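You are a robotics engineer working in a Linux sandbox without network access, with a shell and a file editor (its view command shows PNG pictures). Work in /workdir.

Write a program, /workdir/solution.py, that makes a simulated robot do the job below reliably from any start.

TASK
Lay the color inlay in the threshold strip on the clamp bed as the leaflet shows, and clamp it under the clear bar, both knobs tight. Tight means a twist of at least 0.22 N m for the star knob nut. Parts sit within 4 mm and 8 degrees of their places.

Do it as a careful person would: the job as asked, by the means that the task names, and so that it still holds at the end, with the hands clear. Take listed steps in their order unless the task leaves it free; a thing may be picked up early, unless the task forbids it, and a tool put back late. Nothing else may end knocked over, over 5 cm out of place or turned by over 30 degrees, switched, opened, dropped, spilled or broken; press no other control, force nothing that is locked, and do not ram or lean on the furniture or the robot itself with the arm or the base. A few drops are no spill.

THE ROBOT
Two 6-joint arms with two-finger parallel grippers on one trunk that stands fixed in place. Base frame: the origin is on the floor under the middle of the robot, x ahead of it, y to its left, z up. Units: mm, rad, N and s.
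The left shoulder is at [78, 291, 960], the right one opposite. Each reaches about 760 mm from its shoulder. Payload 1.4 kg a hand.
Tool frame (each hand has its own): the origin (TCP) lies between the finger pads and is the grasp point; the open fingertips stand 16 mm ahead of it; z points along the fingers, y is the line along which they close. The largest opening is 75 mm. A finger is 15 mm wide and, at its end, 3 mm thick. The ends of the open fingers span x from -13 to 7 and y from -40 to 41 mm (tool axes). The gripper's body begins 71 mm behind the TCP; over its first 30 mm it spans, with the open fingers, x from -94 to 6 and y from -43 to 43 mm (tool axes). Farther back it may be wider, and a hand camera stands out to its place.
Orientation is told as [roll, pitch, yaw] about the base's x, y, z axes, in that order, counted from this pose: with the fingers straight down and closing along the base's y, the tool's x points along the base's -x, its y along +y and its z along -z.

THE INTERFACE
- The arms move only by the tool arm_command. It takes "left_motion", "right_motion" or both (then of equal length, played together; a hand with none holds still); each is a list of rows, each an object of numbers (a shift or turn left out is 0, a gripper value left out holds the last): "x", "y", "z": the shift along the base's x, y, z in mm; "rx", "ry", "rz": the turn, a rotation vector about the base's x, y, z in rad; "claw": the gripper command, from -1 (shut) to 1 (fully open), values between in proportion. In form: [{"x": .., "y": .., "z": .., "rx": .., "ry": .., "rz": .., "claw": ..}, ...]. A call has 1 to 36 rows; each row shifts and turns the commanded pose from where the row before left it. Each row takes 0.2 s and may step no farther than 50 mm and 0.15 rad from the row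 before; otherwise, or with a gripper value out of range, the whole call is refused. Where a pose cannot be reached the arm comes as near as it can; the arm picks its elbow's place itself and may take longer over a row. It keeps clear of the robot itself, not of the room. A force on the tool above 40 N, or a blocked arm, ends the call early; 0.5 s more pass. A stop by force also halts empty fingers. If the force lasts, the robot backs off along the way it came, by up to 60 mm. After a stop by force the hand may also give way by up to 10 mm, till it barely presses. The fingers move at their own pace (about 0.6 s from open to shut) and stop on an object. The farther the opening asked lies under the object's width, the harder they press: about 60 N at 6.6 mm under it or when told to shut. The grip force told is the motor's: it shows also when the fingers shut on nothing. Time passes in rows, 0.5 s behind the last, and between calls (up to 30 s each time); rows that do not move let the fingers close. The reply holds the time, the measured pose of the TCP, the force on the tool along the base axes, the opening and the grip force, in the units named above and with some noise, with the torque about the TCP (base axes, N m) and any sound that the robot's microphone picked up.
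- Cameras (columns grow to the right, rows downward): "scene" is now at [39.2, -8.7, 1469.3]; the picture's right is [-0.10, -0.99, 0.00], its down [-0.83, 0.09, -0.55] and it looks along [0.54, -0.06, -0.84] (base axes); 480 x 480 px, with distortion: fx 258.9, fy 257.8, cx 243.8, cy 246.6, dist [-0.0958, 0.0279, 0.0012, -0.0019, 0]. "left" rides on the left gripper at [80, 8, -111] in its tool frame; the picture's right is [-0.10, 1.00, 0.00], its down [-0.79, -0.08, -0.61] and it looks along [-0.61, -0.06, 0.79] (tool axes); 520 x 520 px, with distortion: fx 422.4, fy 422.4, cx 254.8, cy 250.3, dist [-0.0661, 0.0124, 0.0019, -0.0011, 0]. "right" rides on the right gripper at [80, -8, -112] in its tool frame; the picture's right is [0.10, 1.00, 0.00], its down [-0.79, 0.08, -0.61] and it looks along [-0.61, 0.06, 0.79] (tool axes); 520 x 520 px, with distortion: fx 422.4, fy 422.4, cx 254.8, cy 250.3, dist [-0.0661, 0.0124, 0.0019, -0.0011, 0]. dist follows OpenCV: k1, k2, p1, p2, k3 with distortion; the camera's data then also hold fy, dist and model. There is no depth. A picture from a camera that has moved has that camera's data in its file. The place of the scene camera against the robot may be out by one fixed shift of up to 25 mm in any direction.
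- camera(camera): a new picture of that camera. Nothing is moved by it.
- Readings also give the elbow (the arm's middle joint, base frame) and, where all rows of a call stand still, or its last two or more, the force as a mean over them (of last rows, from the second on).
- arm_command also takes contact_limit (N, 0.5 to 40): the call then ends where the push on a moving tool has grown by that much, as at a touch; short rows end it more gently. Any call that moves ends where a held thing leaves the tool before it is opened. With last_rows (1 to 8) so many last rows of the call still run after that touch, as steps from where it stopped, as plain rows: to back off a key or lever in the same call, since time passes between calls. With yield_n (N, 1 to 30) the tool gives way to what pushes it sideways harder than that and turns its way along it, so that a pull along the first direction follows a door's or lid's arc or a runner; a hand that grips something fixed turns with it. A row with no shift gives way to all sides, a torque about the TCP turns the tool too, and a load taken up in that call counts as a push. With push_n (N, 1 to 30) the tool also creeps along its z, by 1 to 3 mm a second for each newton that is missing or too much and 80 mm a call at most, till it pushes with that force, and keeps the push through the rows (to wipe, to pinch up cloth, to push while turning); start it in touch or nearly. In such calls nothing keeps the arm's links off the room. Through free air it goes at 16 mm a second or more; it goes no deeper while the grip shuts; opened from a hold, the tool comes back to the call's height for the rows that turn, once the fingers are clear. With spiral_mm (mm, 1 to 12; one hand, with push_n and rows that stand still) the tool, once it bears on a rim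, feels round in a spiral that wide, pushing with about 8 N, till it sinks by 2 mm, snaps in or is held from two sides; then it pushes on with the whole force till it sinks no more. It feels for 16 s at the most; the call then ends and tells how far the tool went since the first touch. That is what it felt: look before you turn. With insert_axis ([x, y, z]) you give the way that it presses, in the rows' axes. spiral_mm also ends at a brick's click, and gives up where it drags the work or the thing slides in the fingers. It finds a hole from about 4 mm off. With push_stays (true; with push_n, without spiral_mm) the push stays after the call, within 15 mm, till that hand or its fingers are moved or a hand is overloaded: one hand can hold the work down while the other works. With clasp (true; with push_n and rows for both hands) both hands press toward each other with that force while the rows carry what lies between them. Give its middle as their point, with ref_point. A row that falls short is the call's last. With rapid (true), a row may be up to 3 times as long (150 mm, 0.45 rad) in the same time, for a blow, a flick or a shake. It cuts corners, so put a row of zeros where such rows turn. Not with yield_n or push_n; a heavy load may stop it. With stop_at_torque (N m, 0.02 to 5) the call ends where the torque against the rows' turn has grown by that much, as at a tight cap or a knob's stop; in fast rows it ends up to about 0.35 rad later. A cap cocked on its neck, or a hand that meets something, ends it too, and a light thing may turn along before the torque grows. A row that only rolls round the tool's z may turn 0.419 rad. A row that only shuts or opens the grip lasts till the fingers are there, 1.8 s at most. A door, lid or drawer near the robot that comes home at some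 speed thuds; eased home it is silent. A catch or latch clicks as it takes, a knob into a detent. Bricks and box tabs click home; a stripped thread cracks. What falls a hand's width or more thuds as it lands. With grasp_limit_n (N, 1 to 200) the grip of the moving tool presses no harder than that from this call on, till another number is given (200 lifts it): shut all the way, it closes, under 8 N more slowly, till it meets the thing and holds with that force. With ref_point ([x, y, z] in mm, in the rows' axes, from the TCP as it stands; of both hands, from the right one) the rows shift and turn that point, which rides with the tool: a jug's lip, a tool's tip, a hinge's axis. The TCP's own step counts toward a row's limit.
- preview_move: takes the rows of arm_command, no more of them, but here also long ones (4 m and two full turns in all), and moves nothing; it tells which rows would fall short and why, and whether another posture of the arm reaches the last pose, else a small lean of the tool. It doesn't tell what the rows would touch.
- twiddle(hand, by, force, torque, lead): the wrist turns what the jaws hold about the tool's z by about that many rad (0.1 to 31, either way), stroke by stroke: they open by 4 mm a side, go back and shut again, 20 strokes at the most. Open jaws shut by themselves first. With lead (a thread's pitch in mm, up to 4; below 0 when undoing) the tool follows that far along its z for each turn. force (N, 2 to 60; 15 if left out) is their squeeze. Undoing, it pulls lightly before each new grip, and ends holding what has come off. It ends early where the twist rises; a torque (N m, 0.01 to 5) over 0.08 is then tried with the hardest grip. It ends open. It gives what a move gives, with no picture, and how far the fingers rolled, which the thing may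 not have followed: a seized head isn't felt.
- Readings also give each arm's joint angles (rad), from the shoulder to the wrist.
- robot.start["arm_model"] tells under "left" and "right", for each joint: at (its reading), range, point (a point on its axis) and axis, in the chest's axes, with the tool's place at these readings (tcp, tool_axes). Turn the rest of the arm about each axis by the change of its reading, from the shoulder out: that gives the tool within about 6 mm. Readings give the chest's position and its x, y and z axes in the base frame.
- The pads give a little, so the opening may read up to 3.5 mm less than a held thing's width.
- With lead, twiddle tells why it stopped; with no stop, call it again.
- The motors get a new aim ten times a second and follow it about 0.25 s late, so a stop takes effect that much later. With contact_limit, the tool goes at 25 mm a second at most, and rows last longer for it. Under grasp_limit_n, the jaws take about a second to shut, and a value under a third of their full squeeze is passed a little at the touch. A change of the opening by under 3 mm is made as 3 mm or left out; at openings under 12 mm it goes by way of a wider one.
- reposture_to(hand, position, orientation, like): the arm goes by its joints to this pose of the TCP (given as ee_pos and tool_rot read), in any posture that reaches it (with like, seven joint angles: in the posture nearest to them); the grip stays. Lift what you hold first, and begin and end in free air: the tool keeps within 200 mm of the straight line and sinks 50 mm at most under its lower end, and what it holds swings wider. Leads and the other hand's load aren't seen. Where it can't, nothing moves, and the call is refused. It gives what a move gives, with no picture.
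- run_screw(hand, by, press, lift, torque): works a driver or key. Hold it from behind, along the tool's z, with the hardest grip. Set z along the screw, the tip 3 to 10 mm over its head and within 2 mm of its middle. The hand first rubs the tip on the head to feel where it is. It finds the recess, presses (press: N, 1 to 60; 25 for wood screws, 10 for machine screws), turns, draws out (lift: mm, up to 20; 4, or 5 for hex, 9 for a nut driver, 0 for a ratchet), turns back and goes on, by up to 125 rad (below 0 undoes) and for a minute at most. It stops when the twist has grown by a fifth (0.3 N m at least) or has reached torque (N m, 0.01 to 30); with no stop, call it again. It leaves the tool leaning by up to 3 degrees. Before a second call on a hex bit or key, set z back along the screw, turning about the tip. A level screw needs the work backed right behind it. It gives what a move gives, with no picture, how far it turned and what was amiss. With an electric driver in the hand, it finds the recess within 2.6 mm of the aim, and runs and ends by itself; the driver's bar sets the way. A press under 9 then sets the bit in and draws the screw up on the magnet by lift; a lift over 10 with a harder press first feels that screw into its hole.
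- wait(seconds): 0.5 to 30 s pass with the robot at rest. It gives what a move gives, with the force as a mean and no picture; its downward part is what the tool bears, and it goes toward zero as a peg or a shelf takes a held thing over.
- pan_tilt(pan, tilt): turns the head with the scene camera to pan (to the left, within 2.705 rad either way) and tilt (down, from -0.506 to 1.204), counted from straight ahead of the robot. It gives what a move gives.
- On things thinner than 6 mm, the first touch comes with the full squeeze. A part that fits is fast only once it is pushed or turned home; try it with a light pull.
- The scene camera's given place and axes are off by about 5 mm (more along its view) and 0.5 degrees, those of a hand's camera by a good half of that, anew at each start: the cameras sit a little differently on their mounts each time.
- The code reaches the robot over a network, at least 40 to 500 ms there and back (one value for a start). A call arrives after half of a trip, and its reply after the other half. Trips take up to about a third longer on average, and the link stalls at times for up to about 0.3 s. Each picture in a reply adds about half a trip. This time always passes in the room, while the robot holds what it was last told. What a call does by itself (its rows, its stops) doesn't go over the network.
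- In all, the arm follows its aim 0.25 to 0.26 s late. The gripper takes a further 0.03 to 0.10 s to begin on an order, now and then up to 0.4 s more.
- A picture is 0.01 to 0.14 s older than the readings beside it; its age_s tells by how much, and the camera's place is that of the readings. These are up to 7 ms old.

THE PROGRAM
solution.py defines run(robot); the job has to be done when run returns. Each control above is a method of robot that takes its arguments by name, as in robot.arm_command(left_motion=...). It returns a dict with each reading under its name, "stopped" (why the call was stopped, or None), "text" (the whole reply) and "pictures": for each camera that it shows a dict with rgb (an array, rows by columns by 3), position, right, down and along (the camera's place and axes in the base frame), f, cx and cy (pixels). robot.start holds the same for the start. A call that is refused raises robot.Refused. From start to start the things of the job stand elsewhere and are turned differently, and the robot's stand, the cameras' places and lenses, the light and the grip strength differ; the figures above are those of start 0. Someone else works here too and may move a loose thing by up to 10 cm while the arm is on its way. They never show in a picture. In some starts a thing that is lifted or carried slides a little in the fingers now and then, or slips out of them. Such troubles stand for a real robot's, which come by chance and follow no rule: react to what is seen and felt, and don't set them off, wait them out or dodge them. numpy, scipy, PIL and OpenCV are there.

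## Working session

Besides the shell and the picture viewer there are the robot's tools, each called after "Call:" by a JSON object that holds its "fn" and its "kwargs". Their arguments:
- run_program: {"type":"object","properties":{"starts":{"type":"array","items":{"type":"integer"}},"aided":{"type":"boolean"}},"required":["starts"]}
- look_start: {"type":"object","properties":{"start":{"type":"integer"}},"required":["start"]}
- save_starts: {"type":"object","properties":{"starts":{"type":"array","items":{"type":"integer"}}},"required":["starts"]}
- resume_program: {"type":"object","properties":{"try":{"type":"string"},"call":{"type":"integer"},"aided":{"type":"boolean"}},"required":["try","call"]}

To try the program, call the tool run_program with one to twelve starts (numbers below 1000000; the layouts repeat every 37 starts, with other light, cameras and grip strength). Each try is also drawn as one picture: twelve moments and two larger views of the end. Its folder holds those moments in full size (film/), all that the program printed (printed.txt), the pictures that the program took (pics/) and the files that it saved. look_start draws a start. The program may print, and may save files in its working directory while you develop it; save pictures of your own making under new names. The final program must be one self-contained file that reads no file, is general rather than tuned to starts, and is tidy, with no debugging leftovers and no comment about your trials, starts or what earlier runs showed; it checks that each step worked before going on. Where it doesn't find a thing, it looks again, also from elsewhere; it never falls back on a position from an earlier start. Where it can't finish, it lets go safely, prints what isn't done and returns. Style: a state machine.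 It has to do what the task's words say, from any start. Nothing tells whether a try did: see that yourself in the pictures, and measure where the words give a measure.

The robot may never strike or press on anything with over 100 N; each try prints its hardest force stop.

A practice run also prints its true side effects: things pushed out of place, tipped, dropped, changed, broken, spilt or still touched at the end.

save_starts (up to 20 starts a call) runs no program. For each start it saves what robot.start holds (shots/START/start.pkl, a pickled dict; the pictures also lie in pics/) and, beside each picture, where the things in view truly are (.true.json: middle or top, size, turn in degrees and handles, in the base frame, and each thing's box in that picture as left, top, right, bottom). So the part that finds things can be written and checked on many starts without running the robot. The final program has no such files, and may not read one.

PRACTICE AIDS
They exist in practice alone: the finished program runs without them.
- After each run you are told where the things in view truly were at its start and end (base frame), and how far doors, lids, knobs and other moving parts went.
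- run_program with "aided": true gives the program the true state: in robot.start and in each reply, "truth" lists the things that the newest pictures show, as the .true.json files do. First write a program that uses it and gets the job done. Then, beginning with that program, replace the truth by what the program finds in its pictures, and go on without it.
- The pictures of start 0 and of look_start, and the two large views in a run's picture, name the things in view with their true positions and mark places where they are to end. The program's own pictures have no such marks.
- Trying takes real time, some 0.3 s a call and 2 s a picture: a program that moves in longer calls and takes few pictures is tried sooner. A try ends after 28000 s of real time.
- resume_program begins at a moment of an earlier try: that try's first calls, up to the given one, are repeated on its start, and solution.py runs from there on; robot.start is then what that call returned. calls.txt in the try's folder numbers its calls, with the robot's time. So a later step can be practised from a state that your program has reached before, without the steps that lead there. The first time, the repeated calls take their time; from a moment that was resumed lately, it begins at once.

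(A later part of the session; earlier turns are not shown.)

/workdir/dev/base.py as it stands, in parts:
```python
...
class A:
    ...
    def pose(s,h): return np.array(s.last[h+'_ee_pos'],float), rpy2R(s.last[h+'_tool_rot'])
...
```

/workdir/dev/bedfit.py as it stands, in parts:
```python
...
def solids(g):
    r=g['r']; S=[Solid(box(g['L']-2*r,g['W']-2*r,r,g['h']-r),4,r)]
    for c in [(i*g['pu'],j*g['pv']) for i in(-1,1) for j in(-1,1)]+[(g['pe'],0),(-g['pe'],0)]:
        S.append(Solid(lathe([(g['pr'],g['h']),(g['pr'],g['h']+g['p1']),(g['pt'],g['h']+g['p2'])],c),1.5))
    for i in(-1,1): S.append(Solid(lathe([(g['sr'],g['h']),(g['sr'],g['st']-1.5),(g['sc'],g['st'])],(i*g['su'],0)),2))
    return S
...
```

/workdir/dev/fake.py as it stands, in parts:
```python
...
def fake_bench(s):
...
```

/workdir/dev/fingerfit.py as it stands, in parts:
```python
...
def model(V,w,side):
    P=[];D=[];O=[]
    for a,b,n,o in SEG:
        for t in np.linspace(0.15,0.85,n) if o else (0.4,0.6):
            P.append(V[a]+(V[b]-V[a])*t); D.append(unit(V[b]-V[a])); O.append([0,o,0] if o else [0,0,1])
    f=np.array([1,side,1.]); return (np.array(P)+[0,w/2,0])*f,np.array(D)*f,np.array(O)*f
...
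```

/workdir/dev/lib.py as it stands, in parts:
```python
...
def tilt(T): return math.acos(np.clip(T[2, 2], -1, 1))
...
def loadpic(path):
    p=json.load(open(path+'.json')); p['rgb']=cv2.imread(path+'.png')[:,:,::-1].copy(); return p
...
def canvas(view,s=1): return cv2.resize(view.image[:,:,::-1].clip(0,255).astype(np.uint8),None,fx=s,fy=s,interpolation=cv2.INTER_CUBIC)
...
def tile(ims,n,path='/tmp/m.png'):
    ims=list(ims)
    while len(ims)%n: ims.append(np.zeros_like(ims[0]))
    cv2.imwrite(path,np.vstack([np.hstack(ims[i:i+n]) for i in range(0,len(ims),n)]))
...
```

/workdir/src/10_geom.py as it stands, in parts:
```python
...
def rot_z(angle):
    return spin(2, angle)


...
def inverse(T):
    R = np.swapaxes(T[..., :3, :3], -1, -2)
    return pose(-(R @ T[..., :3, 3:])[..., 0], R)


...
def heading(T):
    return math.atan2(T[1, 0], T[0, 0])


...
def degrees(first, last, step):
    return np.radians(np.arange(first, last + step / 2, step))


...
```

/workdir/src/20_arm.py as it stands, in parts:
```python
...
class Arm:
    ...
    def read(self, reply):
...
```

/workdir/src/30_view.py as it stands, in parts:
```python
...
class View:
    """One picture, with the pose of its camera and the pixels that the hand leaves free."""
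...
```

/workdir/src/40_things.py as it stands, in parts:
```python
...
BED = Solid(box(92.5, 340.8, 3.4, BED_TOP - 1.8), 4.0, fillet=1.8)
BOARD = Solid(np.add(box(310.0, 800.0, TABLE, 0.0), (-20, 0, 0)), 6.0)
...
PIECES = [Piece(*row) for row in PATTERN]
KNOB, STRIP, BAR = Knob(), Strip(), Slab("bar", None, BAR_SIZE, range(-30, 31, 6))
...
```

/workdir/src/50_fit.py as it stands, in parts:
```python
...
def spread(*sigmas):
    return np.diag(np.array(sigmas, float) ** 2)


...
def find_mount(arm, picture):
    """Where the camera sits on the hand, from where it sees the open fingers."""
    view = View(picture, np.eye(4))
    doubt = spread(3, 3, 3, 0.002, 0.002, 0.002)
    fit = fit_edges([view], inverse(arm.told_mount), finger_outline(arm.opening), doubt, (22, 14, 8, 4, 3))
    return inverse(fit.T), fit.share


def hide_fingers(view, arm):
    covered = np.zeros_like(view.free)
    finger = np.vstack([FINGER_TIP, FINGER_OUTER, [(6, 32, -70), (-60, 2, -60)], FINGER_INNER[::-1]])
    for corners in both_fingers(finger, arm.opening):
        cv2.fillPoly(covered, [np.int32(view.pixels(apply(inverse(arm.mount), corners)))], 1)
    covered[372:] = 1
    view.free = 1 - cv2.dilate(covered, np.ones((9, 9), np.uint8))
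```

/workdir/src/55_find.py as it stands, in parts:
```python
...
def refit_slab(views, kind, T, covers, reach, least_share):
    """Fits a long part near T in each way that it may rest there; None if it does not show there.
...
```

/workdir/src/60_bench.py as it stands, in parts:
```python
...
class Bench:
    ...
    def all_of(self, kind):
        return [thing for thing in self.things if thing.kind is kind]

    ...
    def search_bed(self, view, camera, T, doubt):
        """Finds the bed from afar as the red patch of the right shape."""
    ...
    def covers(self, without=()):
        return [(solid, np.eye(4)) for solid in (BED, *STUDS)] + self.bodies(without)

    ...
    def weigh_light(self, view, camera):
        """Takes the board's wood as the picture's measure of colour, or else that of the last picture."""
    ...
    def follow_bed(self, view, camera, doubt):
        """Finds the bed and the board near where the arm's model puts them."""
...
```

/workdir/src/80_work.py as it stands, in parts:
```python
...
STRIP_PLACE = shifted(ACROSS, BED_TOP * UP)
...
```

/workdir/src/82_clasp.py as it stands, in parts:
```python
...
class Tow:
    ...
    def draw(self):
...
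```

View /tmp/t.png

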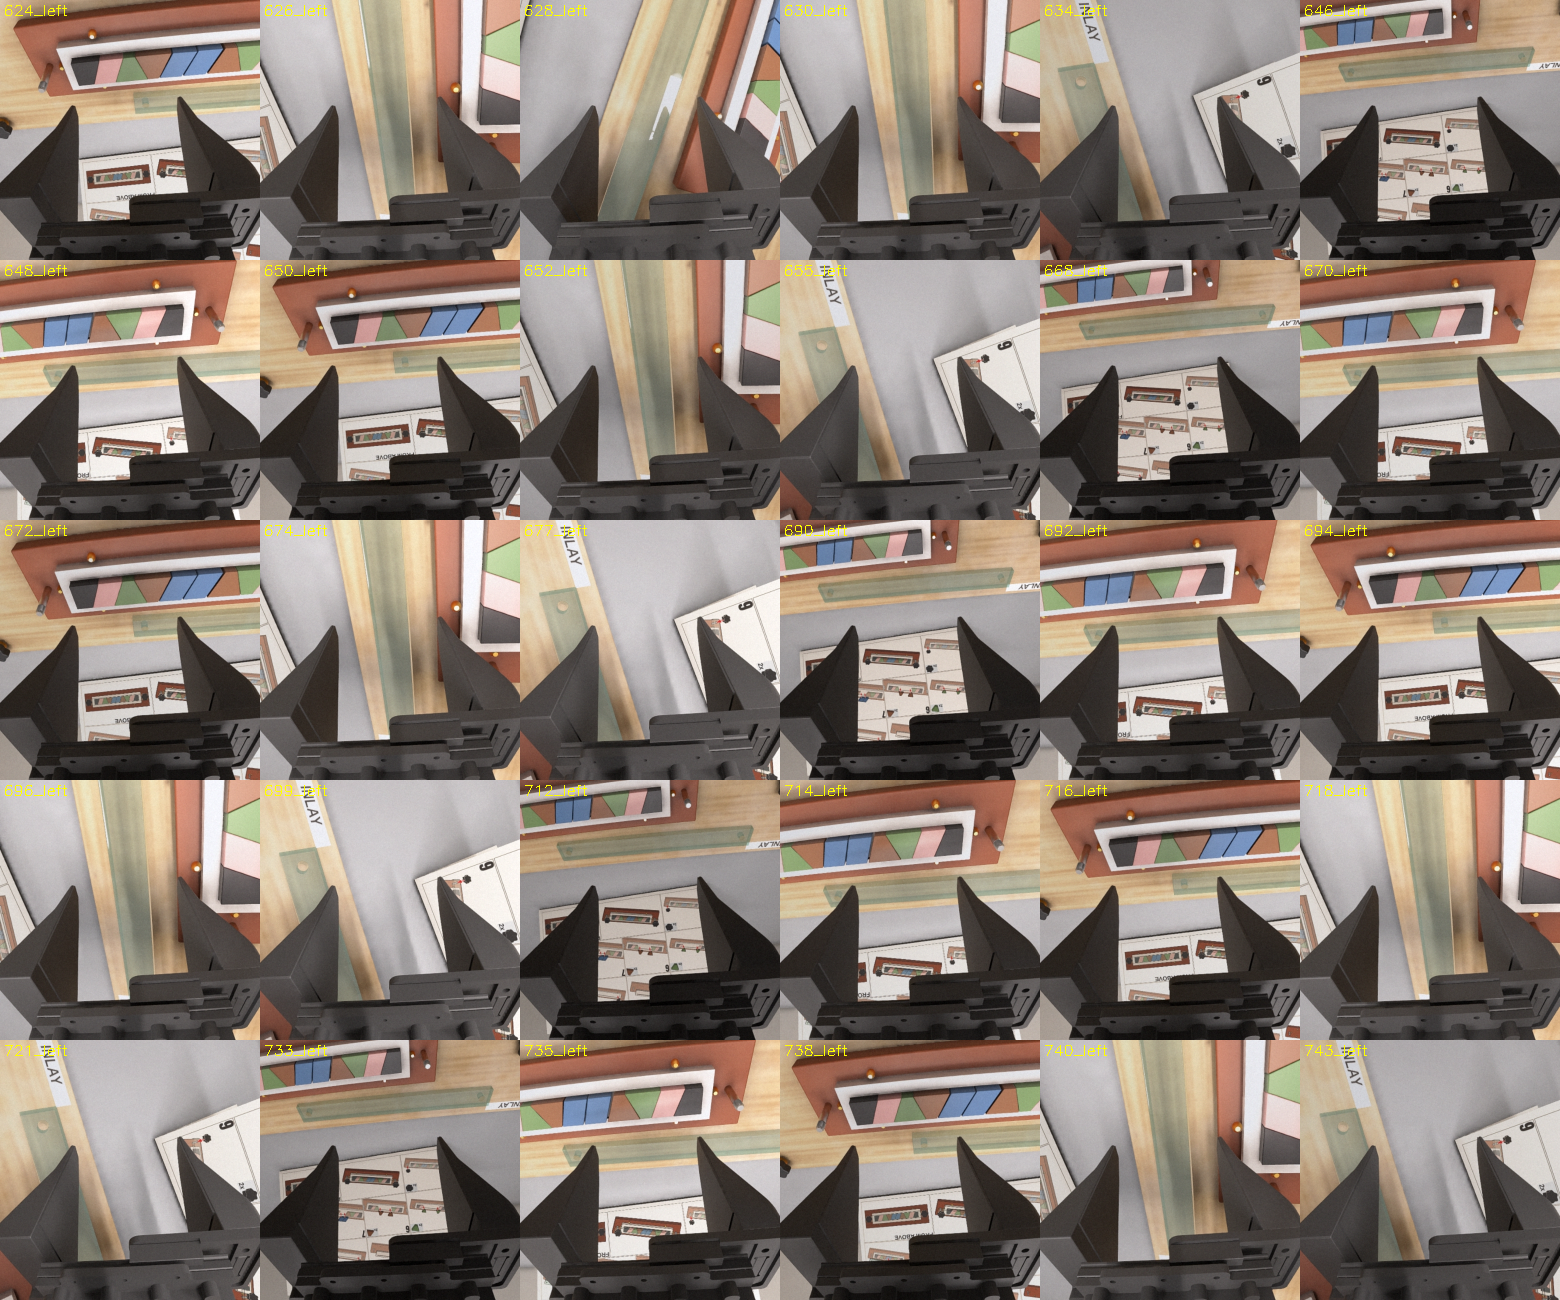

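```bash
cd /workdir && cat src/30_view.py src/50_fit.py; sed -n '/^class Thing/,$p' src/40_things.py
```

```text
# ----------------------------------------------------------------- pictures

TINT = np.array([-0.837, -0.546, 0.0])


def hues(colour):
    """Red and blue against green, and the brightness of green, all as logarithms."""
    logs = np.log(colour + 4)
    return np.stack([logs[..., 0] - logs[..., 1], logs[..., 2] - logs[..., 1], logs[..., 1]], axis=-1)


class View:
    """One picture, with the pose of its camera and the pixels that the hand leaves free."""

    def __init__(self, picture, T=None):
        self.image = picture["rgb"].astype(np.float32)
        self.size = self.image.shape[1::-1]
        self.focal = np.array([picture["f"], picture.get("fy", picture["f"])], float)
        self.centre = np.array([picture["cx"], picture["cy"]], float)
        self.dist = np.array(picture.get("dist", np.zeros(5)), float)
        u, _, vt = np.linalg.svd(np.array([picture["right"], picture["down"], picture["along"]], float).T)
        self.told = pose(picture["position"], u @ vt)
        self.T = self.told if T is None else T
        self.free = np.ones(self.image.shape[:2], np.uint8)
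        self.wood, self.untinted, self.glare = None, 0.0, 255.0

    def tint(self, colours):
        """The green that the clear bar adds to both wood and table; where red is overexposed, it is feigned."""
        return (hues(colours) @ TINT - self.untinted) * (colours[..., 0] < self.glare)

    def pixels(self, local):
        """Pixels of points in the camera's frame; those out of sight land far outside."""
        depth = np.maximum(local[..., 2], 1e-3)
        x, y = np.clip(local[..., 0] / depth, -1.6, 1.6), np.clip(local[..., 1] / depth, -1.6, 1.6)
        k1, k2, p1, p2, k3 = self.dist
        r2 = x * x + y * y
        k = 1 + r2 * (k1 + r2 * (k2 + r2 * k3))
        bent = [x * k + 2 * p1 * x * y + p2 * (r2 + 2 * x * x), y * k + p1 * (r2 + 2 * y * y) + 2 * p2 * x * y]
        return np.stack(bent, axis=-1) * self.focal + self.centre

    def project(self, points):
        return self.pixels(apply(inverse(self.T), points))

    def rays(self, pixels):
        """Sight lines in the camera's frame, scaled to a depth of one."""
        K = np.array([[self.focal[0], 0, self.centre[0]], [0, self.focal[1], self.centre[1]], [0, 0, 1]])
        flat = cv2.undistortPoints(np.array(pixels, float).reshape(-1, 1, 2), K, self.dist).reshape(-1, 2)
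        return np.c_[flat, np.ones(len(flat))]

    def on_level(self, pixels, z):
        d = self.rays(pixels) @ self.T[:3, :3].T
        return self.T[:3, 3] + d * ((z - self.T[2, 3]) / np.minimum(d[:, 2], -1e-3))[:, None]

    def is_free(self, pixels, border=4):
        u, v = np.moveaxis(np.rint(pixels).astype(int), -1, 0)
        inside = (u >= border) & (v >= border) & (u < self.size[0] - border) & (v < self.size[1] - border)
        return inside & (self.free[v * inside, u * inside] > 0)

    def sample(self, pixels, image=None):
        at = np.asarray(pixels, np.float32)
        image = self.image if image is None else image
        return cv2.remap(image, at[..., 0], at[..., 1], cv2.INTER_LINEAR, borderMode=cv2.BORDER_REPLICATE)


def edge_points(solid, eye, creases=False, grazing=0.0):
    """The outline of a solid as seen from eye: points, tangents and outward directions.

    A face that is turned to the eye by less than grazing mirrors what is round it, and counts as hidden.
    """
    sight = unit(solid.points - eye)
    least, most = np.sort([-(face * sight).sum(1) for face in (solid.face_a, solid.face_b)], axis=0)
    keep = (most > grazing) & ((least <= grazing) | creases & (least > 0.15))
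    out = unit(np.cross(solid.tangents, sight))
    out *= np.where((out * (solid.face_a + solid.face_b)).sum(1) < 0, -1, 1)[:, None]
    points = solid.points + solid.fillet * out
    return points[keep], solid.tangents[keep], out[keep]


def find_edges(view, T, points, tangents, out, reach, likeness=None, gap=2.5):
    """Searches across each model edge point for the picture's edge.

    Returns the points that were in sight, the lines found (in the camera's frame, scaled so that
    line . point / depth is a distance in pixels) and the strength of each edge.
    """
    M = inverse(view.T) @ T
    at = view.pixels(apply(M, points))
    along = unit(view.pixels(apply(M, points + 0.2 * tangents)) - at)
    across = along[:, ::-1] * [1, -1]
    across *= np.where((across * (view.pixels(apply(M, points + 0.2 * out)) - at)).sum(1) < 0, -1, 1)[:, None]
    seen = view.is_free(at) & (apply(M, points)[:, 2] > 20)
    if not seen.any():
        return np.zeros((0, 3)), np.zeros((0, 3)), np.zeros(0)
    points, at, along, across = points[seen], at[seen], along[seen], across[seen]
    pad = int(2 * gap)
    steps = np.arange(-int(2 * reach) - pad, int(2 * reach) + pad + 1) / 2
    probes = at[:, None] + steps[:, None] * across[:, None]
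    profile = sum(view.sample(probes + k * along[:, None]) for k in (-1.5, -0.5, 0.5, 1.5)) / 4
    n = len(steps)
    slope = np.linalg.norm(profile[:, pad + 2:n - pad + 2] - profile[:, pad - 2:n - pad - 2], axis=2)
    score = np.minimum(slope, 40 + 0.15 * slope) * view.is_free(probes[:, pad:-pad], 2)
    if likeness is not None:
        score = score * likeness(profile[:, :-2 * pad], profile[:, 2 * pad:])
    score[:, 1:-1] *= (slope[:, 1:-1] >= slope[:, :-2]) & (slope[:, 1:-1] >= slope[:, 2:])
    steps = steps[pad:-pad]
    best = 1 + np.argmax((score * np.exp(-0.5 * (steps / reach) ** 2))[:, 1:-1], axis=1)
    rows = np.arange(len(best))
    before, peak, after = (slope[rows, best + k] for k in (-1, 0, 1))
    fine = np.clip(0.25 * (before - after) / np.minimum(before - 2 * peak + after, -1e-6), -0.25, 0.25)
    found = at + (steps[best] + fine)[:, None] * across
    lines = np.cross(view.rays(found), view.rays(found + along))
    lines *= view.focal[0] / np.linalg.norm(lines[:, :2], axis=1, keepdims=True)
    return points, lines, score[rows, best]


def edge_errors(M, points, lines):
    """Pixel distances of model points from their lines, and the derivatives by nudged(M, x)."""
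    arm = points @ M[:3, :3].T
    local = arm + M[:3, 3]
    errors = (lines * local).sum(1) / local[:, 2]
    slope = (lines - errors[:, None] * UP) / local[:, 2:]
    return errors, np.c_[slope, np.cross(arm, slope)]


# ----------------------------------------------------------------- fitting shapes to pictures

Fit = collections.namedtuple("Fit", "T information share count")


def spread(*sigmas):
    return np.diag(np.array(sigmas, float) ** 2)


def in_axes(R, doubt):
    return np.kron(np.eye(2), R) @ doubt @ np.kron(np.eye(2), R.T)


def narrowing(reach):
    return [*np.geomspace(reach, 2, 1 + int(math.log2(reach))), 2]


def fit_edges(views, T, outline, doubt, reaches, centre=None):
    """Moves a shape from pose T until its outline lies on the edges in the pictures.

    outline(view, eye, reach) yields (points, tangents, outward directions, likeness) in the shape's
    frame. doubt is the covariance of the pose about centre. The share of the fit is the part of
    the outline in sight that found its edge.
    """
    centre, prior = T if centre is None else centre, np.linalg.inv(doubt)
    information, share, count = np.zeros((6, 6)), 0.0, 0
    for reach in reaches:
        matches, expected = [], 0
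        for view in views:
            eye = apply(inverse(T), view.T[:3, 3])
            for points, tangents, out, likeness in outline(view, eye, reach):
                points, lines, strength = find_edges(view, T, points, tangents, out, reach, likeness)
                expected += len(points)
                matches.append((view.T, points[strength > 6], lines[strength > 6]))
        if sum(len(points) for _, points, _ in matches) < 6:
            return Fit(T, np.zeros((6, 6)), 0.0, 0)
        for _ in range(4):
            errors, slopes = [], []
            for camera, points, lines in matches:
                e, J = edge_errors(inverse(camera) @ T, points, lines)
                errors.append(e)
                slopes.append(J @ np.kron(np.eye(2), camera[:3, :3].T))
            e, J = np.concatenate(errors), np.vstack(slopes)
            w = 1 / (1 + (e / max(0.6, reach / 3)) ** 2) / max(1.8, reach / 3) ** 2
            information = J.T @ (J * w[:, None])
            T = nudged(T, -np.linalg.solve(information + prior, J.T @ (w * e) + prior @ offset(T, centre)))
        count = int((abs(e) < 1.2).sum())
        share = count / expected
    return Fit(T, information, share, count)


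DIRECTIONS = np.stack([np.cos(degrees(0, 345, 15)), np.sin(degrees(0, 345, 15))])


def extent(points):
    """How far a cloud of picture points reaches in each direction."""
    return (points @ DIRECTIONS).max(axis=-2)


class Blob:
    """A patch of one colour, by its extent on the camera's undistorted picture plane."""

    def __init__(self, view, mask):
        contour = max(cv2.findContours(mask, cv2.RETR_EXTERNAL, cv2.CHAIN_APPROX_NONE)[0], key=len)
        self.view, self.mask, self.area = view, mask, int(mask.sum())
        rim = contour[:, 0].astype(float)
        reach = view.rays(rim)[:, :2] @ DIRECTIONS * view.focal[0]
        self.extent = reach.max(axis=0) + 0.4
        self.whole = view.is_free(rim[reach.argmax(axis=0)] + 3 * DIRECTIONS.T, 1)
        self.middle = np.argwhere(mask).mean(axis=0)[::-1]

    def errors(self, corners, T):
        """By how many pixels the shape at T oversteps the patch; where that is cut off, only falling short counts."""
        local = apply(inverse(self.view.T) @ T, corners)
        over = extent(local[..., :2] / np.maximum(local[..., 2:], 10)) * self.view.focal[0] - self.extent
        return np.where(self.whole, over, np.minimum(over, 0))

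    def fit(self, corners, T, doubt):
        root = np.linalg.cholesky(doubt)

        def residuals(z):
            return np.r_[self.errors(corners, nudged(T, root @ z)) / 1.5, z]

        best = least_squares(residuals, np.zeros(6), loss="soft_l1", max_nfev=25)
        return nudged(T, root @ best.x), best.cost


def blobs(view, mask, smallest):
    mask = cv2.morphologyEx(mask.astype(np.uint8) & view.free, cv2.MORPH_OPEN, np.ones((3, 3), np.uint8))
    count, labels, stats, _ = cv2.connectedComponentsWithStats(mask, connectivity=4)
    found = [Blob(view, (labels == k).astype(np.uint8)) for k in range(1, count) if stats[k, 4] >= smallest]
    return sorted(found, key=lambda blob: -blob.area)


def finger_outline(opening):
    shares = np.linspace(0.15, 0.85, 12)
    edges = [(*FINGER_OUTER[:2], (0, 1, 0), shares), (*FINGER_OUTER[1:], (0, 1, 0), shares),
             (*FINGER_INNER, (0, -1, 0), shares), (*FINGER_TIP, (0, 0, 1), (0.4, 0.6))]
    points = np.vstack([between(a, b, s) for a, b, _, s in edges])
    tangents = np.vstack([np.tile(unit(b - a), (len(s), 1)) for a, b, _, s in edges])
    out = np.vstack([np.tile(o, (len(s), 1)) for _, _, o, s in edges])

    def darker_inside(inside, outside):
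        return np.clip((outside.sum(-1) - inside.sum(-1)) / 150, 0, 1) * (inside.max(-1) < 110)

    parts = [np.vstack(both_fingers(a, w)) for a, w in ((points, opening), (tangents, 0), (out, 0))]
    return lambda view, eye, reach: [(*parts, darker_inside)]


def find_mount(arm, picture):
    """Where the camera sits on the hand, from where it sees the open fingers."""
    view = View(picture, np.eye(4))
    doubt = spread(3, 3, 3, 0.002, 0.002, 0.002)
    fit = fit_edges([view], inverse(arm.told_mount), finger_outline(arm.opening), doubt, (22, 14, 8, 4, 3))
    return inverse(fit.T), fit.share


def hide_fingers(view, arm):
    covered = np.zeros_like(view.free)
    finger = np.vstack([FINGER_TIP, FINGER_OUTER, [(6, 32, -70), (-60, 2, -60)], FINGER_INNER[::-1]])
    for corners in both_fingers(finger, arm.opening):
        cv2.fillPoly(covered, [np.int32(view.pixels(apply(inverse(arm.mount), corners)))], 1)
    covered[372:] = 1
    view.free = 1 - cv2.dilate(covered, np.ones((9, 9), np.uint8))
class Thing:
    """A loose part, with its pose on the bench where that is known and the grips that were tried on it.

    A laid piece has a seat in the strip's frame, as far out in the groove as it can get. It was last
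    seen inward of that by a gap; with its kind's own gap, it is just where the leaflet shows it.
    """

    def __init__(self, kind):
        self.kind, self.T, self.last_place, self.laid = kind, None, None, False
        self.seat, self.gap, self.tried, self.last_turn = np.eye(4), 0.0, [], np.zeros((3, 3))

    def forget(self):
        if self.T is not None:
            self.last_place, self.last_turn = self.middle, self.T[:3, :3]
        self.T, self.laid = None, False

    def found_at(self, T):
        """Takes up a pose. A piece on its side, whose two faces look the same, keeps the top that it had."""
        self.T, over = T, T @ pose(self.kind.height * UP, rot_y(math.pi))
        if self.kind.reversible and abs(T[2, 2]) < 0.5 and np.sum((over - T)[:3, :3] * self.last_turn) > 0:
            self.T = over

    @property
    def middle(self):
        return apply(self.T, self.kind.middle)

    @property
    def in_strip(self):
        return shifted(self.seat, max(self.gap, 0) * inward_of(self.seat))


PIECES = [Piece(*row) for row in PATTERN]
KNOB, STRIP, BAR = Knob(), Strip(), Slab("bar", None, BAR_SIZE, range(-30, 31, 6))

# One finger, with y counted outward from its pad.
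FINGER_OUTER = np.array([[5.64, 3.22, 13.17], [5.84, 7.55, -11.96], [6.13, 24.87, -53.99]])
FINGER_INNER = np.array([[-7.49, -0.52, 12.38], [-51.3, 2.24, -35.8]])
FINGER_TIP = np.array([[4.22, 0.21, 16.97], [4.92, 2.03, 18.02]])
FINGER_LENGTH, FINGER_EDGE, HEEL = 17.0, 6.0, (-93.0, 0.0, -54.0)


def both_fingers(points, opening):
    points = np.asarray(points, float) + (0, opening / 2, 0)
    return points, points * (1, -1, 1)
```

```bash
cd /workdir && cat > /tmp/w0.py <<'E'
exec(open('dev/fake.py').read())
R='runs/055_start233/pics/'
b=fake_bench(11); arm=b.arms[0]; arm.opening=75.
arm.mount,sh=find_mount(arm,loadpic(R+'000_left')) if glob.glob(R+'000_left.png') else (arm.mount,0)
bar=b.all_of(BAR)[0]; strip=b.all_of(STRIP)[0]; strip.T=STRIP_PLACE; strip.laid=True
for k in PIECES:
    for pl,t in enumerate(b.all_of(k)): t.seat=k.seats[pl]; t.laid=True; t.T=STRIP_PLACE@t.seat
bar.T=None
def load(n):
    v=View(loadpic(R+'%03d_left'%n)); hide_fingers(v,arm); v.T=arm.model.base@v.told
    to=np.eye(6); to[:3,3:]=np.cross(np.eye(3),v.T[:3,3]); doubt=to@spread(12,12,12,.06,.06,.06)@to.T
    fit=b.search_bed(v,'left',np.eye(4),doubt) if 'left' not in b.bed_redness else None
    if fit is None:
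        v.T=v.T@COR[0]; fit=b.follow_bed(v,'left',doubt/4)
    v.T=inverse(fit.T)@v.T; fit2=b.follow_bed(v,'left',doubt/16); v.T=inverse(fit2.T)@v.T
    if not COR: COR.append(inverse(arm.model.base@v.told)@v.T)
    b.weigh_light(v,'left'); v.info=(n,round(fit2.share,2),fit2.count)
    return v
COR=[]
E
cat > /tmp/w1.py <<'E'
exec(open('/tmp/w0.py').read())
print(sh); QUIET[0]=False; ims=[]
load(554)
for n,T in ((557,pose((96,109,0),rot_z(np.radians(85)))),(580,pose((96,109,0),rot_z(np.radians(85)))),(602,pose((91,105,0),rot_z(np.radians(89)))),(604,pose((91,105,0),rot_z(np.radians(89)))),(626,pose((91,105,0),rot_z(np.radians(89)))),(740,pose((91,105,0),rot_z(np.radians(89))))):
    v=load(n); print(v.info, v.T[:3,3])
    T2=refit_slab([v],BAR,T,b.covers([bar]),14,0.6)
    print(None if T2 is None else (T2[:3,3],np.degrees(heading(T2)),np.degrees(tilt(T2))))
    im=canvas(v); draw(im,v,BED,np.eye(4),1,(255,0,0)); draw(im,v,BOARD,np.eye(4),1,(255,0,0)); draw(im,v,BAR.solids[0],T,1,(0,0,255))
    if T2 is not None: draw(im,v,BAR.solids[0],T2,1,(0,0,0))
    ims.append(im)
tile(ims,3)
E
python3 /tmp/w1.py
```

```text
0.9605263157894737
(557, 0.95, 75) [100.   75.4 209.3]
  way 0 1.0 122 0.11 [ 96.8 109.    0.2] 0.02
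(array([ 96.8, 109. ,   0.2]), np.float64(85.3017902266207), np.float64(0.018880023603263678))
(580, 0.96, 82) [ 98.8  96.1 210. ]
  way 0 1.0 121 0.11 [ 94.5 109.1   0.2] 0.01
(array([ 94.5, 109.1,   0.2]), np.float64(87.13562998269353), np.float64(0.012320333819347799))
(602, 1.0, 71) [ 91.4  67.5 215. ]
  way 0 1.0 119 0.09 [ 91.5 105.1   0.2] 0.04
(array([ 91.5, 105.1,   0.2]), np.float64(89.24973678950755), np.float64(0.040106375898648565))
(604, 0.96, 105) [ 49.9  55.  198.4]
  way 0 0.58 74 0.18 [ 92.1 105.1  -0.1] 0.02
  propped 1.0 124 [ 94.7 102.6   9.7] 53.97
(array([ 94.7, 102.6,   9.7]), np.float64(89.22276816913805), np.float64(53.97206463255907))
(626, 0.96, 86) [ 46.5  43.2 197.2]
  way 0 0.52 66 0.0 [ 92.6 105.   -0. ] 0.0
  propped 1.0 124 [ 94.6 102.2   9.7] 55.76
(array([ 94.6, 102.2,   9.7]), np.float64(89.12756471123727), np.float64(55.763833389245775))
(740, 0.94, 84) [ 48.9  44.9 195.1]
  way 0 0.52 65 0.08 [ 92.6 105.1  -0. ] 0.01
  propped 1.0 121 [ 94.8 102.2   9.7] 54.79
(array([ 94.8, 102.2,   9.7]), np.float64(89.18947411543648), np.float64(54.789098369943694))
```

View /tmp/m.png

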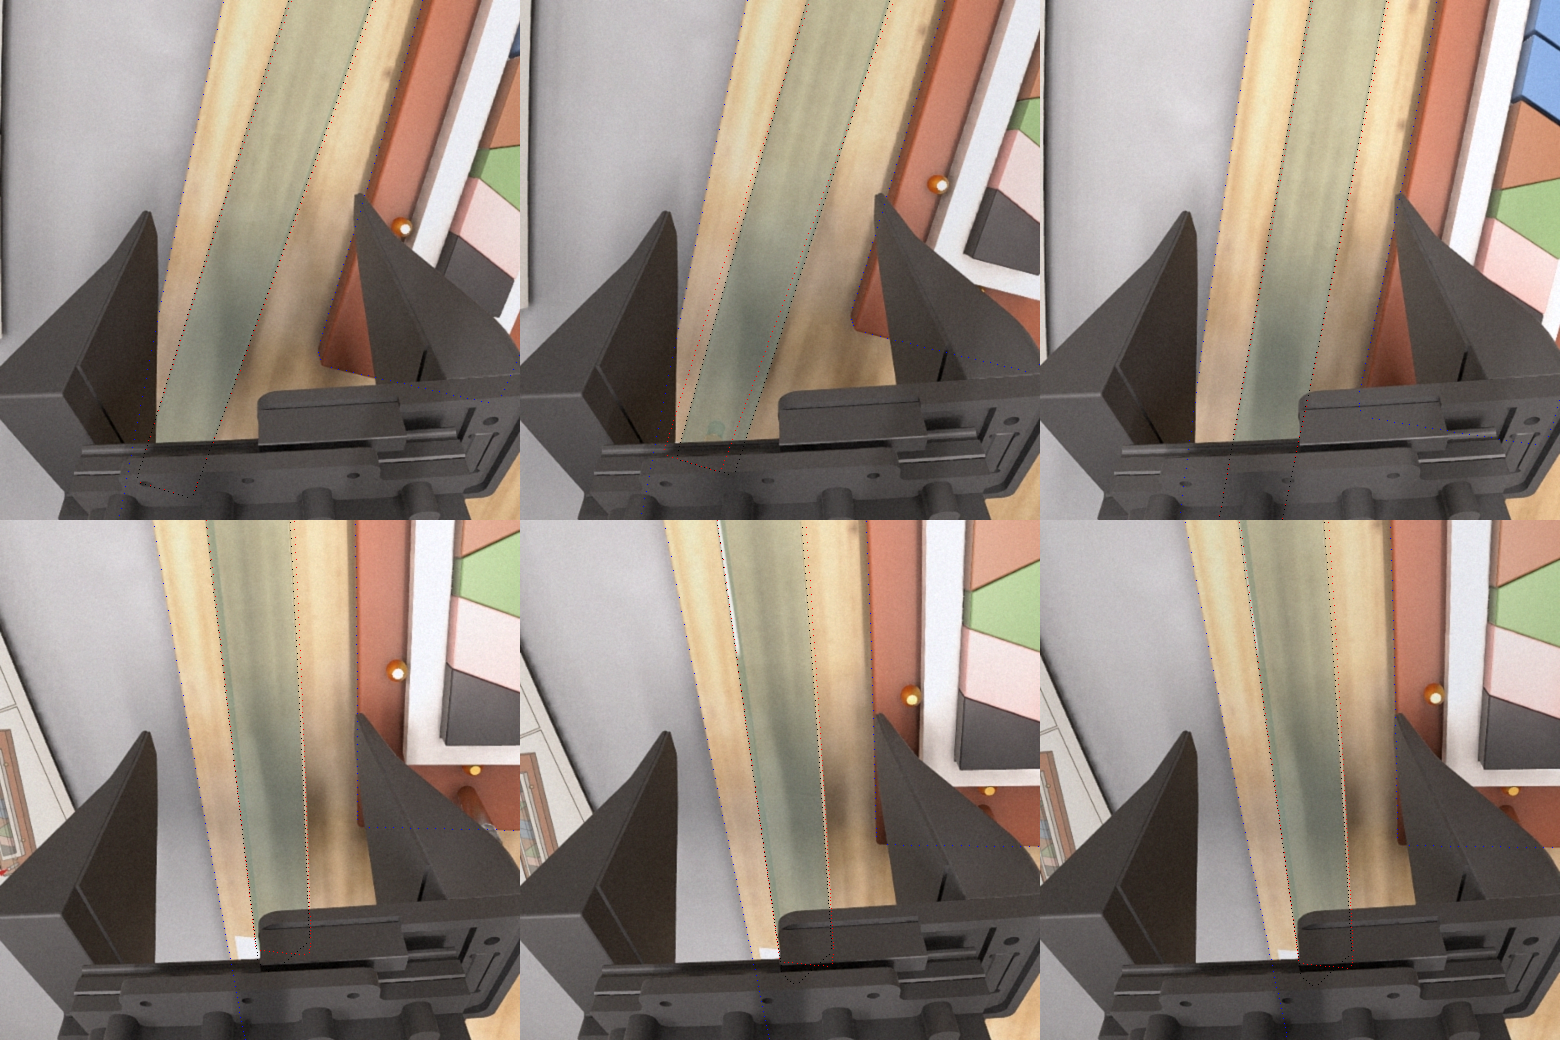

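```bash
cd /workdir && ls -d runs/*start11 runs/*start48; for r in $(ls -d runs/*start11 runs/*start48 | sort | tail -2); do echo == $r; awk '/STATE FETCH/{p=1} /STATE LAY \(.bar/{p=0} p' $r/dbg.txt | grep -v "lies\|inlay" | cut -c1-170 | head -60; done; ls runs | tail -60 | tr '\n' ' '
```

```text
runs/033_start11
runs/034_start11
runs/039_start11
runs/040_start11
runs/046_start48
== runs/040_start11
STATE FETCH ('bar', 0) call 461 t=915 cpu=72 rss=234
clasp inf
STATE TAKE ('bar', 0) call 461 t=915 cpu=75 rss=234
plan bar left 2.98 y109 l24 r0 [ 95.9 111.   24. ] 63.62
look 93 left (0.97, 78) at [ 96.  107.6  72.9] moved [-0.  -0.7  0.2 -0.  -0.  -0. ]
  way 0 1.0 122 0.1 [ 96.4 109.1   0.1] 0.01
plan bar left 3.06 y109 l24 r0 [ 95.7 111.1  24.1] 63.62
     move [-0.8  0.1 -0.2 -0.2 -0.   0. ] sag [-0.1  1.4 -6.5  5.9 -2.1 -1.5] [2.5 9.  1.5 2.6 4.8 3.7]
     move [-0.   0.   1.1  0.2 -0.2  0.1] sag [ -1.6   4.4 -10.1   7.9  -3.9  -2.7] [2.1 9.1 2.4 2.6 4.3 3.9]
     press [ 0.2 -0.5  0.3 -0.2  0.1  0. ]
  at grip [ 1.1 -0.   0.9 -0.2  0.2 -0. ]
  closed 0.0 [ 2.7 -2.   6.4 -1.3 -0.4 -0.3]
     move [1.2 0.9 0.4 0.1 0.2 0. ] sag [ 0.3 -2.6  5.8 -2.9 -3.2 -0.5] [ 1.9 10.4  1.2  1.5  4.2  3.6]
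SETBACK the grip on the bar missed
STATE RECOVER ('bar', 0) call 475 t=951 cpu=80 rss=234
STATE CHOOSE ('bar', 0) call 477 t=953 cpu=80 rss=234
STATE FIND ('bar', 0) call 477 t=953 cpu=80 rss=234
  TRUTH [ 96.4 109.1   6.1] 85.25 0.01 [([91.0, 112.0, 3.0], 86.0, 0)]
STATE FETCH ('bar', 0) call 478 t=953 cpu=80 rss=234
clasp inf
STATE TAKE ('bar', 0) call 478 t=953 cpu=83 rss=234
plan bar left 3.05 y109 l24 r0 [ 97.3 131.   24.1] 64.28
look 94 left (0.98, 83) at [ 99.3 130.   72.7] moved [-0.2 -0.5  0.2 -0.   0.  -0. ]
  way 0 1.0 122 0.15 [ 94.4 109.2   0.2] 0.01
plan bar left 3.62 y104 l30 r0 [92.6 91.2 25.6] 57.62
look 95 left (1.0, 69) at [94.5 94.  74.6] moved [-0.2 -0.4  0.2 -0.   0.  -0.1]
  way 0 1.0 120 0.08 [ 94.4 109.3   0.2] 0.02
plan bar left 3.48 y104 l30 r0 [92.5 91.3 25.6] 57.62
     move [ 0.3  2.   0.5 -0.1 -0.2  0. ] sag [ 1.5 -4.5  4.7 -2.6 -1.4  1.4] [ 1.9 10.   1.3  1.5  4.   3.6]
     move [-0.2  0.8 -2.   0.3  0.2 -0. ] sag [ 1.4 -6.7  6.9 -4.5 -3.8  1.8] [1.9 9.9 1.3 1.6 3.4 3.8]
     press [ 0.4 -0.6  1.  -0.   0.   0. ]
     press [ 0.5 -0.5  1.7 -0.  -0.1 -0.1]
  at grip [ 0.5 -0.5  0.7 -0.  -0.1 -0.1]
  closed 0.0 [ 2.6 -0.6  7.4 -0.4 -1.  -0. ]
     move [ 1.3  0.1  4.3 -0.  -0.4 -0. ] sag [ 1.6 -4.9 12.6 -8.5 -3.4  0.7] [1.9 9.5 1.2 1.5 3.4 3.7]
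SETBACK the grip on the bar missed
STATE RECOVER ('bar', 0) call 494 t=986 cpu=90 rss=234
STATE CHOOSE ('bar', 0) call 496 t=988 cpu=90 rss=234
STATE FIND ('bar', 0) call 496 t=988 cpu=90 rss=234
  TRUTH [ 94.4 109.3   6.2] 86.13 0.02 [([87.0, 111.0, 3.0], 86.0, 0)]
STATE FETCH ('bar', 0) call 497 t=988 cpu=90 rss=234
clasp inf
STATE TAKE ('bar', 0) call 497 t=988 cpu=93 rss=234
plan bar left 3.61 y92 l12 r-10 [ 91.3 109.7  23.7] 51.36
look 96 left (0.99, 98) at [ 86.8 113.   71. ] moved [ 0.2  0.7  0.5 -0.  -0.  -0. ]
  way 0 0.95 121 0.12 [ 90.2 109.6  -0. ] 0.03
plan bar left 4.0 y91 l12 r-10 [85.5 90.1 23.5] 50.58
     move [-0.7  0.3  0.5  0.  -0.   0.2] sag [ 2.1 -8.4 10.3 -5.1 -3.2 -0. ] [1.9 9.2 1.2 1.5 3.4 3.3]
     move [-1.7 -0.2  0.3  0.   0.2 -0.2] sag [ 1.9 -6.4  7.1 -5.7 -2.8  1.5] [1.9 9.3 2.  1.5 3.3 3. ]
     move [ 0.5 -0.5  1.3  0.  -0.2 -0.1] sag [ 1.7 -5.7  7.6 -5.5 -3.   1.9] [2.  9.3 1.9 1.5 3.3 3.1]
     press [-0.1 -0.4  1.1  0.   0.1 -0.1]
  at grip [ 0.1 -0.4  1.6  0.   0.1 -0.1]
  closed 33.8 [ 0.3 -0.6  1.7  0.2 -0.4 -0.7]
     move [-4.2  1.  -8.5  0.3  1.   0.1] sag [  1.7 -11.2 -10.1   0.3  -7.2   4.1] [2.  9.3 1.9 1.5 3.3 3.1]
look 97 left (0.93, 85) at [81.4 90.3 51.8] moved [-0.   0.2 -0.5  0.   0.   0. ]
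  held 1.0 70 moved [ -0.6  -1.    2.5 -10.8   1.    1.3] opening 33.8
  laying cost 0.59
== runs/046_start48
STATE FETCH ('bar', 0) call 447 t=1022 cpu=70 rss=226
clasp inf
STATE TAKE ('bar', 0) call 447 t=1022 cpu=73 rss=226
plan bar left 3.01 y109 l24 r0 [ 95.8 111.1  24.1] 63.62
look 90 left (0.96, 79) at [ 97.9 110.1  71.5] moved [ 0.3 -0.3 -0.1 -0.  -0.   0. ]
  way 0 1.0 118 0.15 [ 96.5 109.1   0.2] 0.01
plan bar left 3.03 y109 l24 r0 [ 95.8 111.1  24.2] 63.62
     move [ 1.1 -1.4  1.8  0.  -0.4 -0.2] sag [  2.7 -31.7  50.  -38.8   1.   13.7] [2.1 8.9 3.8 1.9 1.5 4. ]
     move [-0.1  0.5  1.2 -0.  -0.3 -0. ] sag [  3.7 -27.6  43.5 -33.9   1.3  14.1] [2.  9.  3.6 1.9 1.5 4. ]
     press [ 2.9  0.   5.9 -0.  -0.6  0.1]
     press [ 0.5  0.6  0.4  0.  -0.3  0.1]
     press [ 0.8  0.3  2.1 -0.  -0.3 -0. ]
  at grip [ 0.8  0.3  1.1 -0.  -0.3 -0. ]
  closed 0.0 [ 2.9 -0.7  7.3 -0.4 -1.  -0.1]
     move [ 3.6 -0.1  5.2  0.  -0.5  0. ] sag [  3.8 -31.2  50.  -42.9   1.2  14.1] [2.1 9.6 1.2 1.5 1.5 4. ]
SETBACK the grip on the bar missed
STATE RECOVER ('bar', 0) call 463 t=1065 cpu=78 rss=226
STATE CHOOSE ('bar', 0) call 465 t=1068 cpu=78 rss=226
STATE FIND ('bar', 0) call 465 t=1068 cpu=78 rss=226
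STATE FETCH ('bar', 0) call 465 t=1068 cpu=78 rss=226
clasp inf
STATE TAKE ('bar', 0) call 465 t=1068 cpu=81 rss=226
plan bar left 3.19 y109 l24 r0 [ 97.5 131.1  24.1] 64.28
look 91 left (0.98, 85) at [102.1 131.8  74.5] moved [ 0.2 -0.4 -0.3 -0.  -0.   0. ]
  way 0 1.0 120 0.17 [ 94.3 109.3   0.2] 0.02
plan bar left 3.56 y104 l30 r0 [92.6 91.3 25.7] 57.61
look 92 left (1.0, 68) at [96.7 97.4 74.7] moved [-0.  -0.  -0.2 -0.   0.  -0. ]
  way 0 1.0 116 0.13 [ 94.2 109.3   0.2] 0.02
plan bar left 3.44 y104 l30 r0 [92.5 91.3 25.7] 57.62
     move [ 2.2  0.2  4.4 -0.  -0.4  0. ] sag [  4.8 -32.7  50.  -48.6   0.   13.8] [2.2 9.3 2.9 1.9 1.6 4.1]
     move [ 1.9  0.4  3.8 -0.  -0.4 -0. ] sag [  5.2 -31.9  50.  -51.4   0.1  14. ] [2.1 9.3 3.2 2.1 1.6 4.1]
     move [ 3.2  0.3  2.8 -0.1 -0.8 -0.1] sag [  5.5 -32.5  50.  -49.9   0.6  14.7] [2.2 9.3 3.5 2.  1.7 4.2]
     move [ 2.9  0.4  2.9 -0.  -0.8 -0. ] sag [  5.6 -31.4  50.  -47.    0.6  15.3] [2.2 9.  3.5 3.  1.6 4.3]
     move [ 1.9  0.1  2.4 -0.1 -0.5 -0. ] sag [  5.5 -30.6  50.  -45.4   1.   15.4] [2.1 9.1 3.6 3.3 1.7 4.4]
     press [ 2.9 -0.2  5.  -0.  -1.  -0.1]
     press [ 2.8  0.   4.8 -0.1 -0.9 -0. ]
     press [ 1.5 -0.7  2.1 -0.1 -0.5  0.2]
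  at grip [ 1.5 -0.7  1.1 -0.1 -0.5  0.2]
  closed 0.0 [ 2.3 -0.   4.9 -0.4 -0.4  0.3]
     move [ 3.7 -0.4  5.9  0.  -1.  -0. ] sag [  4.9 -28.3  50.  -44.5   1.1  14.5] [2.2 8.8 2.2 3.4 1.7 4.4]
SETBACK the grip on the bar missed
STATE RECOVER ('bar', 0) call 485 t=1112 cpu=89 rss=226
STATE CHOOSE ('bar', 0) call 487 t=1114 cpu=89 rss=226
STATE FIND ('bar', 0) call 487 t=1114 cpu=89 rss=226
STATE FETCH ('bar', 0) call 487 t=1114 cpu=89 rss=226
clasp inf
STATE TAKE ('bar', 0) call 487 t=1114 cpu=92 rss=226
plan bar left 3.56 y92 l12 r-10 [ 91.1 109.7  23.7] 51.36
look 93 left (0.95, 96) at [ 86.6 112.5  72. ] moved [ 0.4  0.2  0.1 -0.  -0.1 -0. ]
  way 0 0.98 122 0.09 [ 90.8 109.6  -0. ] 0.03
plan bar left 3.96 y92 l12 r-10 [86.3 90.  23.5] 50.58
     move [ 2.  -0.2  2.  -0.4 -0.3  0.4] sag [  3.7 -22.   40.9 -30.9   2.5  10. ] [2.1 9.2 1.5 3.1 1.7 3.5]
     move [ 2.3 -0.2  3.4 -0.3 -0.5  0.1] sag [  4.  -20.6  43.  -30.    4.    9.3] [2.1 9.3 1.2 3.  1.7 3.7]
     move [-1.5  0.6 -1.1  0.3  0.4 -0.1] sag [  3.6 -21.1  43.3 -32.7   2.5  10.4] [2.1 9.3 1.2 2.3 1.7 3.5]
     move [ 0.9  0.5  1.1  0.1 -0.1 -0. ] sag [  3.8 -21.5  46.1 -34.6   1.5  10.8] [2.  9.4 1.4 2.7 2.  3.6]
     press [-0.9  0.4 -1.   0.1  0.1  0. ]
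     press [-0.5  0.4 -0.6  0.1  0.2  0. ]
  at grip [ 1.   0.4  1.7  0.1 -0.   0.1]
  closed 34.1 [ 0.9  0.3  1.2  0.2 -0.6 -1.1]
     move [-3.   1.  -7.9  0.4  1.3  0.1] sag [  5.  -40.3  50.  -49.8  -3.   13.3] [2.  9.5 1.4 2.7 2.  3.6]
046_start55 046_start62 047_start62 048_start111 048_start56 048_start57 048_start58 048_start59 048_start60 048_start63 048_start78 048_start79 048_start82 048_start83 048_start87 049_start118 049_start120 049_start123 049_start148 049_start61 049_start75 049_start76 049_start77 049_start80 049_start83 049_start94 049_start99 050_start157 050_start89 051_start27 051_start28 051_start29 051_start30 051_start31 051_start32 051_start33 051_start34 051_start35 051_start36 052_start29 052_start30 052_start36 052_start67 053_start104 053_start110 053_start30 053_start36 053_start66 053_start73 054_start30 055_start201 055_start205 055_start209 055_start213 055_start217 055_start221 055_start225 055_start229 055_start233 055_start237 
```

```bash
cd /workdir && grep -c "grip on the bar missed" runs/04[5-9]*/dbg.txt runs/05[0-4]*/dbg.txt | grep -v ":0"; echo; grep -H "propped" runs/04*/dbg.txt runs/05[0-4]*/dbg.txt | awk '$3>0.55' | cut -c1-120 | head -70
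```

```text
runs/046_start48/dbg.txt:2
runs/048_start60/dbg.txt:1
runs/048_start78/dbg.txt:1

runs/040_start16/dbg.txt:  propped 1.0 120 [ 0.  -1.9 49. ] 5.22
runs/043_start10/dbg.txt:  propped 0.84 181 [157.5  20.   -1.7] 4.86
runs/043_start10/dbg.txt:  propped 0.9 190 [157.3  19.4  -1.7] 7.04
runs/043_start10/dbg.txt:  propped 0.86 167 [155.7  21.3  -1.4] 4.54
runs/043_start44/dbg.txt:  propped 0.61 144 [ 61.4 -51.7   9.9] 38.11
runs/043_start44/dbg.txt:  propped 0.6 49 [ 60.5 -53.8  10.6] 37.69
runs/043_start44/dbg.txt:  propped 0.89 226 [ 61.9 -51.3   9.9] 37.2
runs/043_start44/dbg.txt:  propped 0.89 227 [ 61.8 -51.3   9.9] 37.19
runs/043_start44/dbg.txt:  propped 0.89 227 [ 61.8 -51.4   9.9] 37.17
runs/043_start44/dbg.txt:  propped 0.91 231 [ 61.6 -43.7   9.9] 37.17
runs/043_start44/dbg.txt:  propped 0.76 192 [ 61.5 -72.    9.9] 38.63
runs/043_start44/dbg.txt:  propped 0.77 195 [ 61.4 -76.2   9.9] 38.62
runs/043_start47/dbg.txt:  propped 0.92 184 [157.4  19.8  -1.4] 4.53
runs/046_start40/dbg.txt:  propped 0.83 2754 [-105.    37.    -0.7] 0.43
runs/048_start78/dbg.txt:  propped 0.96 135 [ 1.   1.9 50.3] 0.83
runs/049_start76/dbg.txt:  propped 0.83 2542 [-105.1   74.9   -0.9] 0.72
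runs/049_start99/dbg.txt:  propped 0.99 137 [ 0.2  1.3 50.4] 0.16
runs/052_start29/dbg.txt:  propped 0.78 94 [ 6.1 -0.4 49.2] 6.21
```

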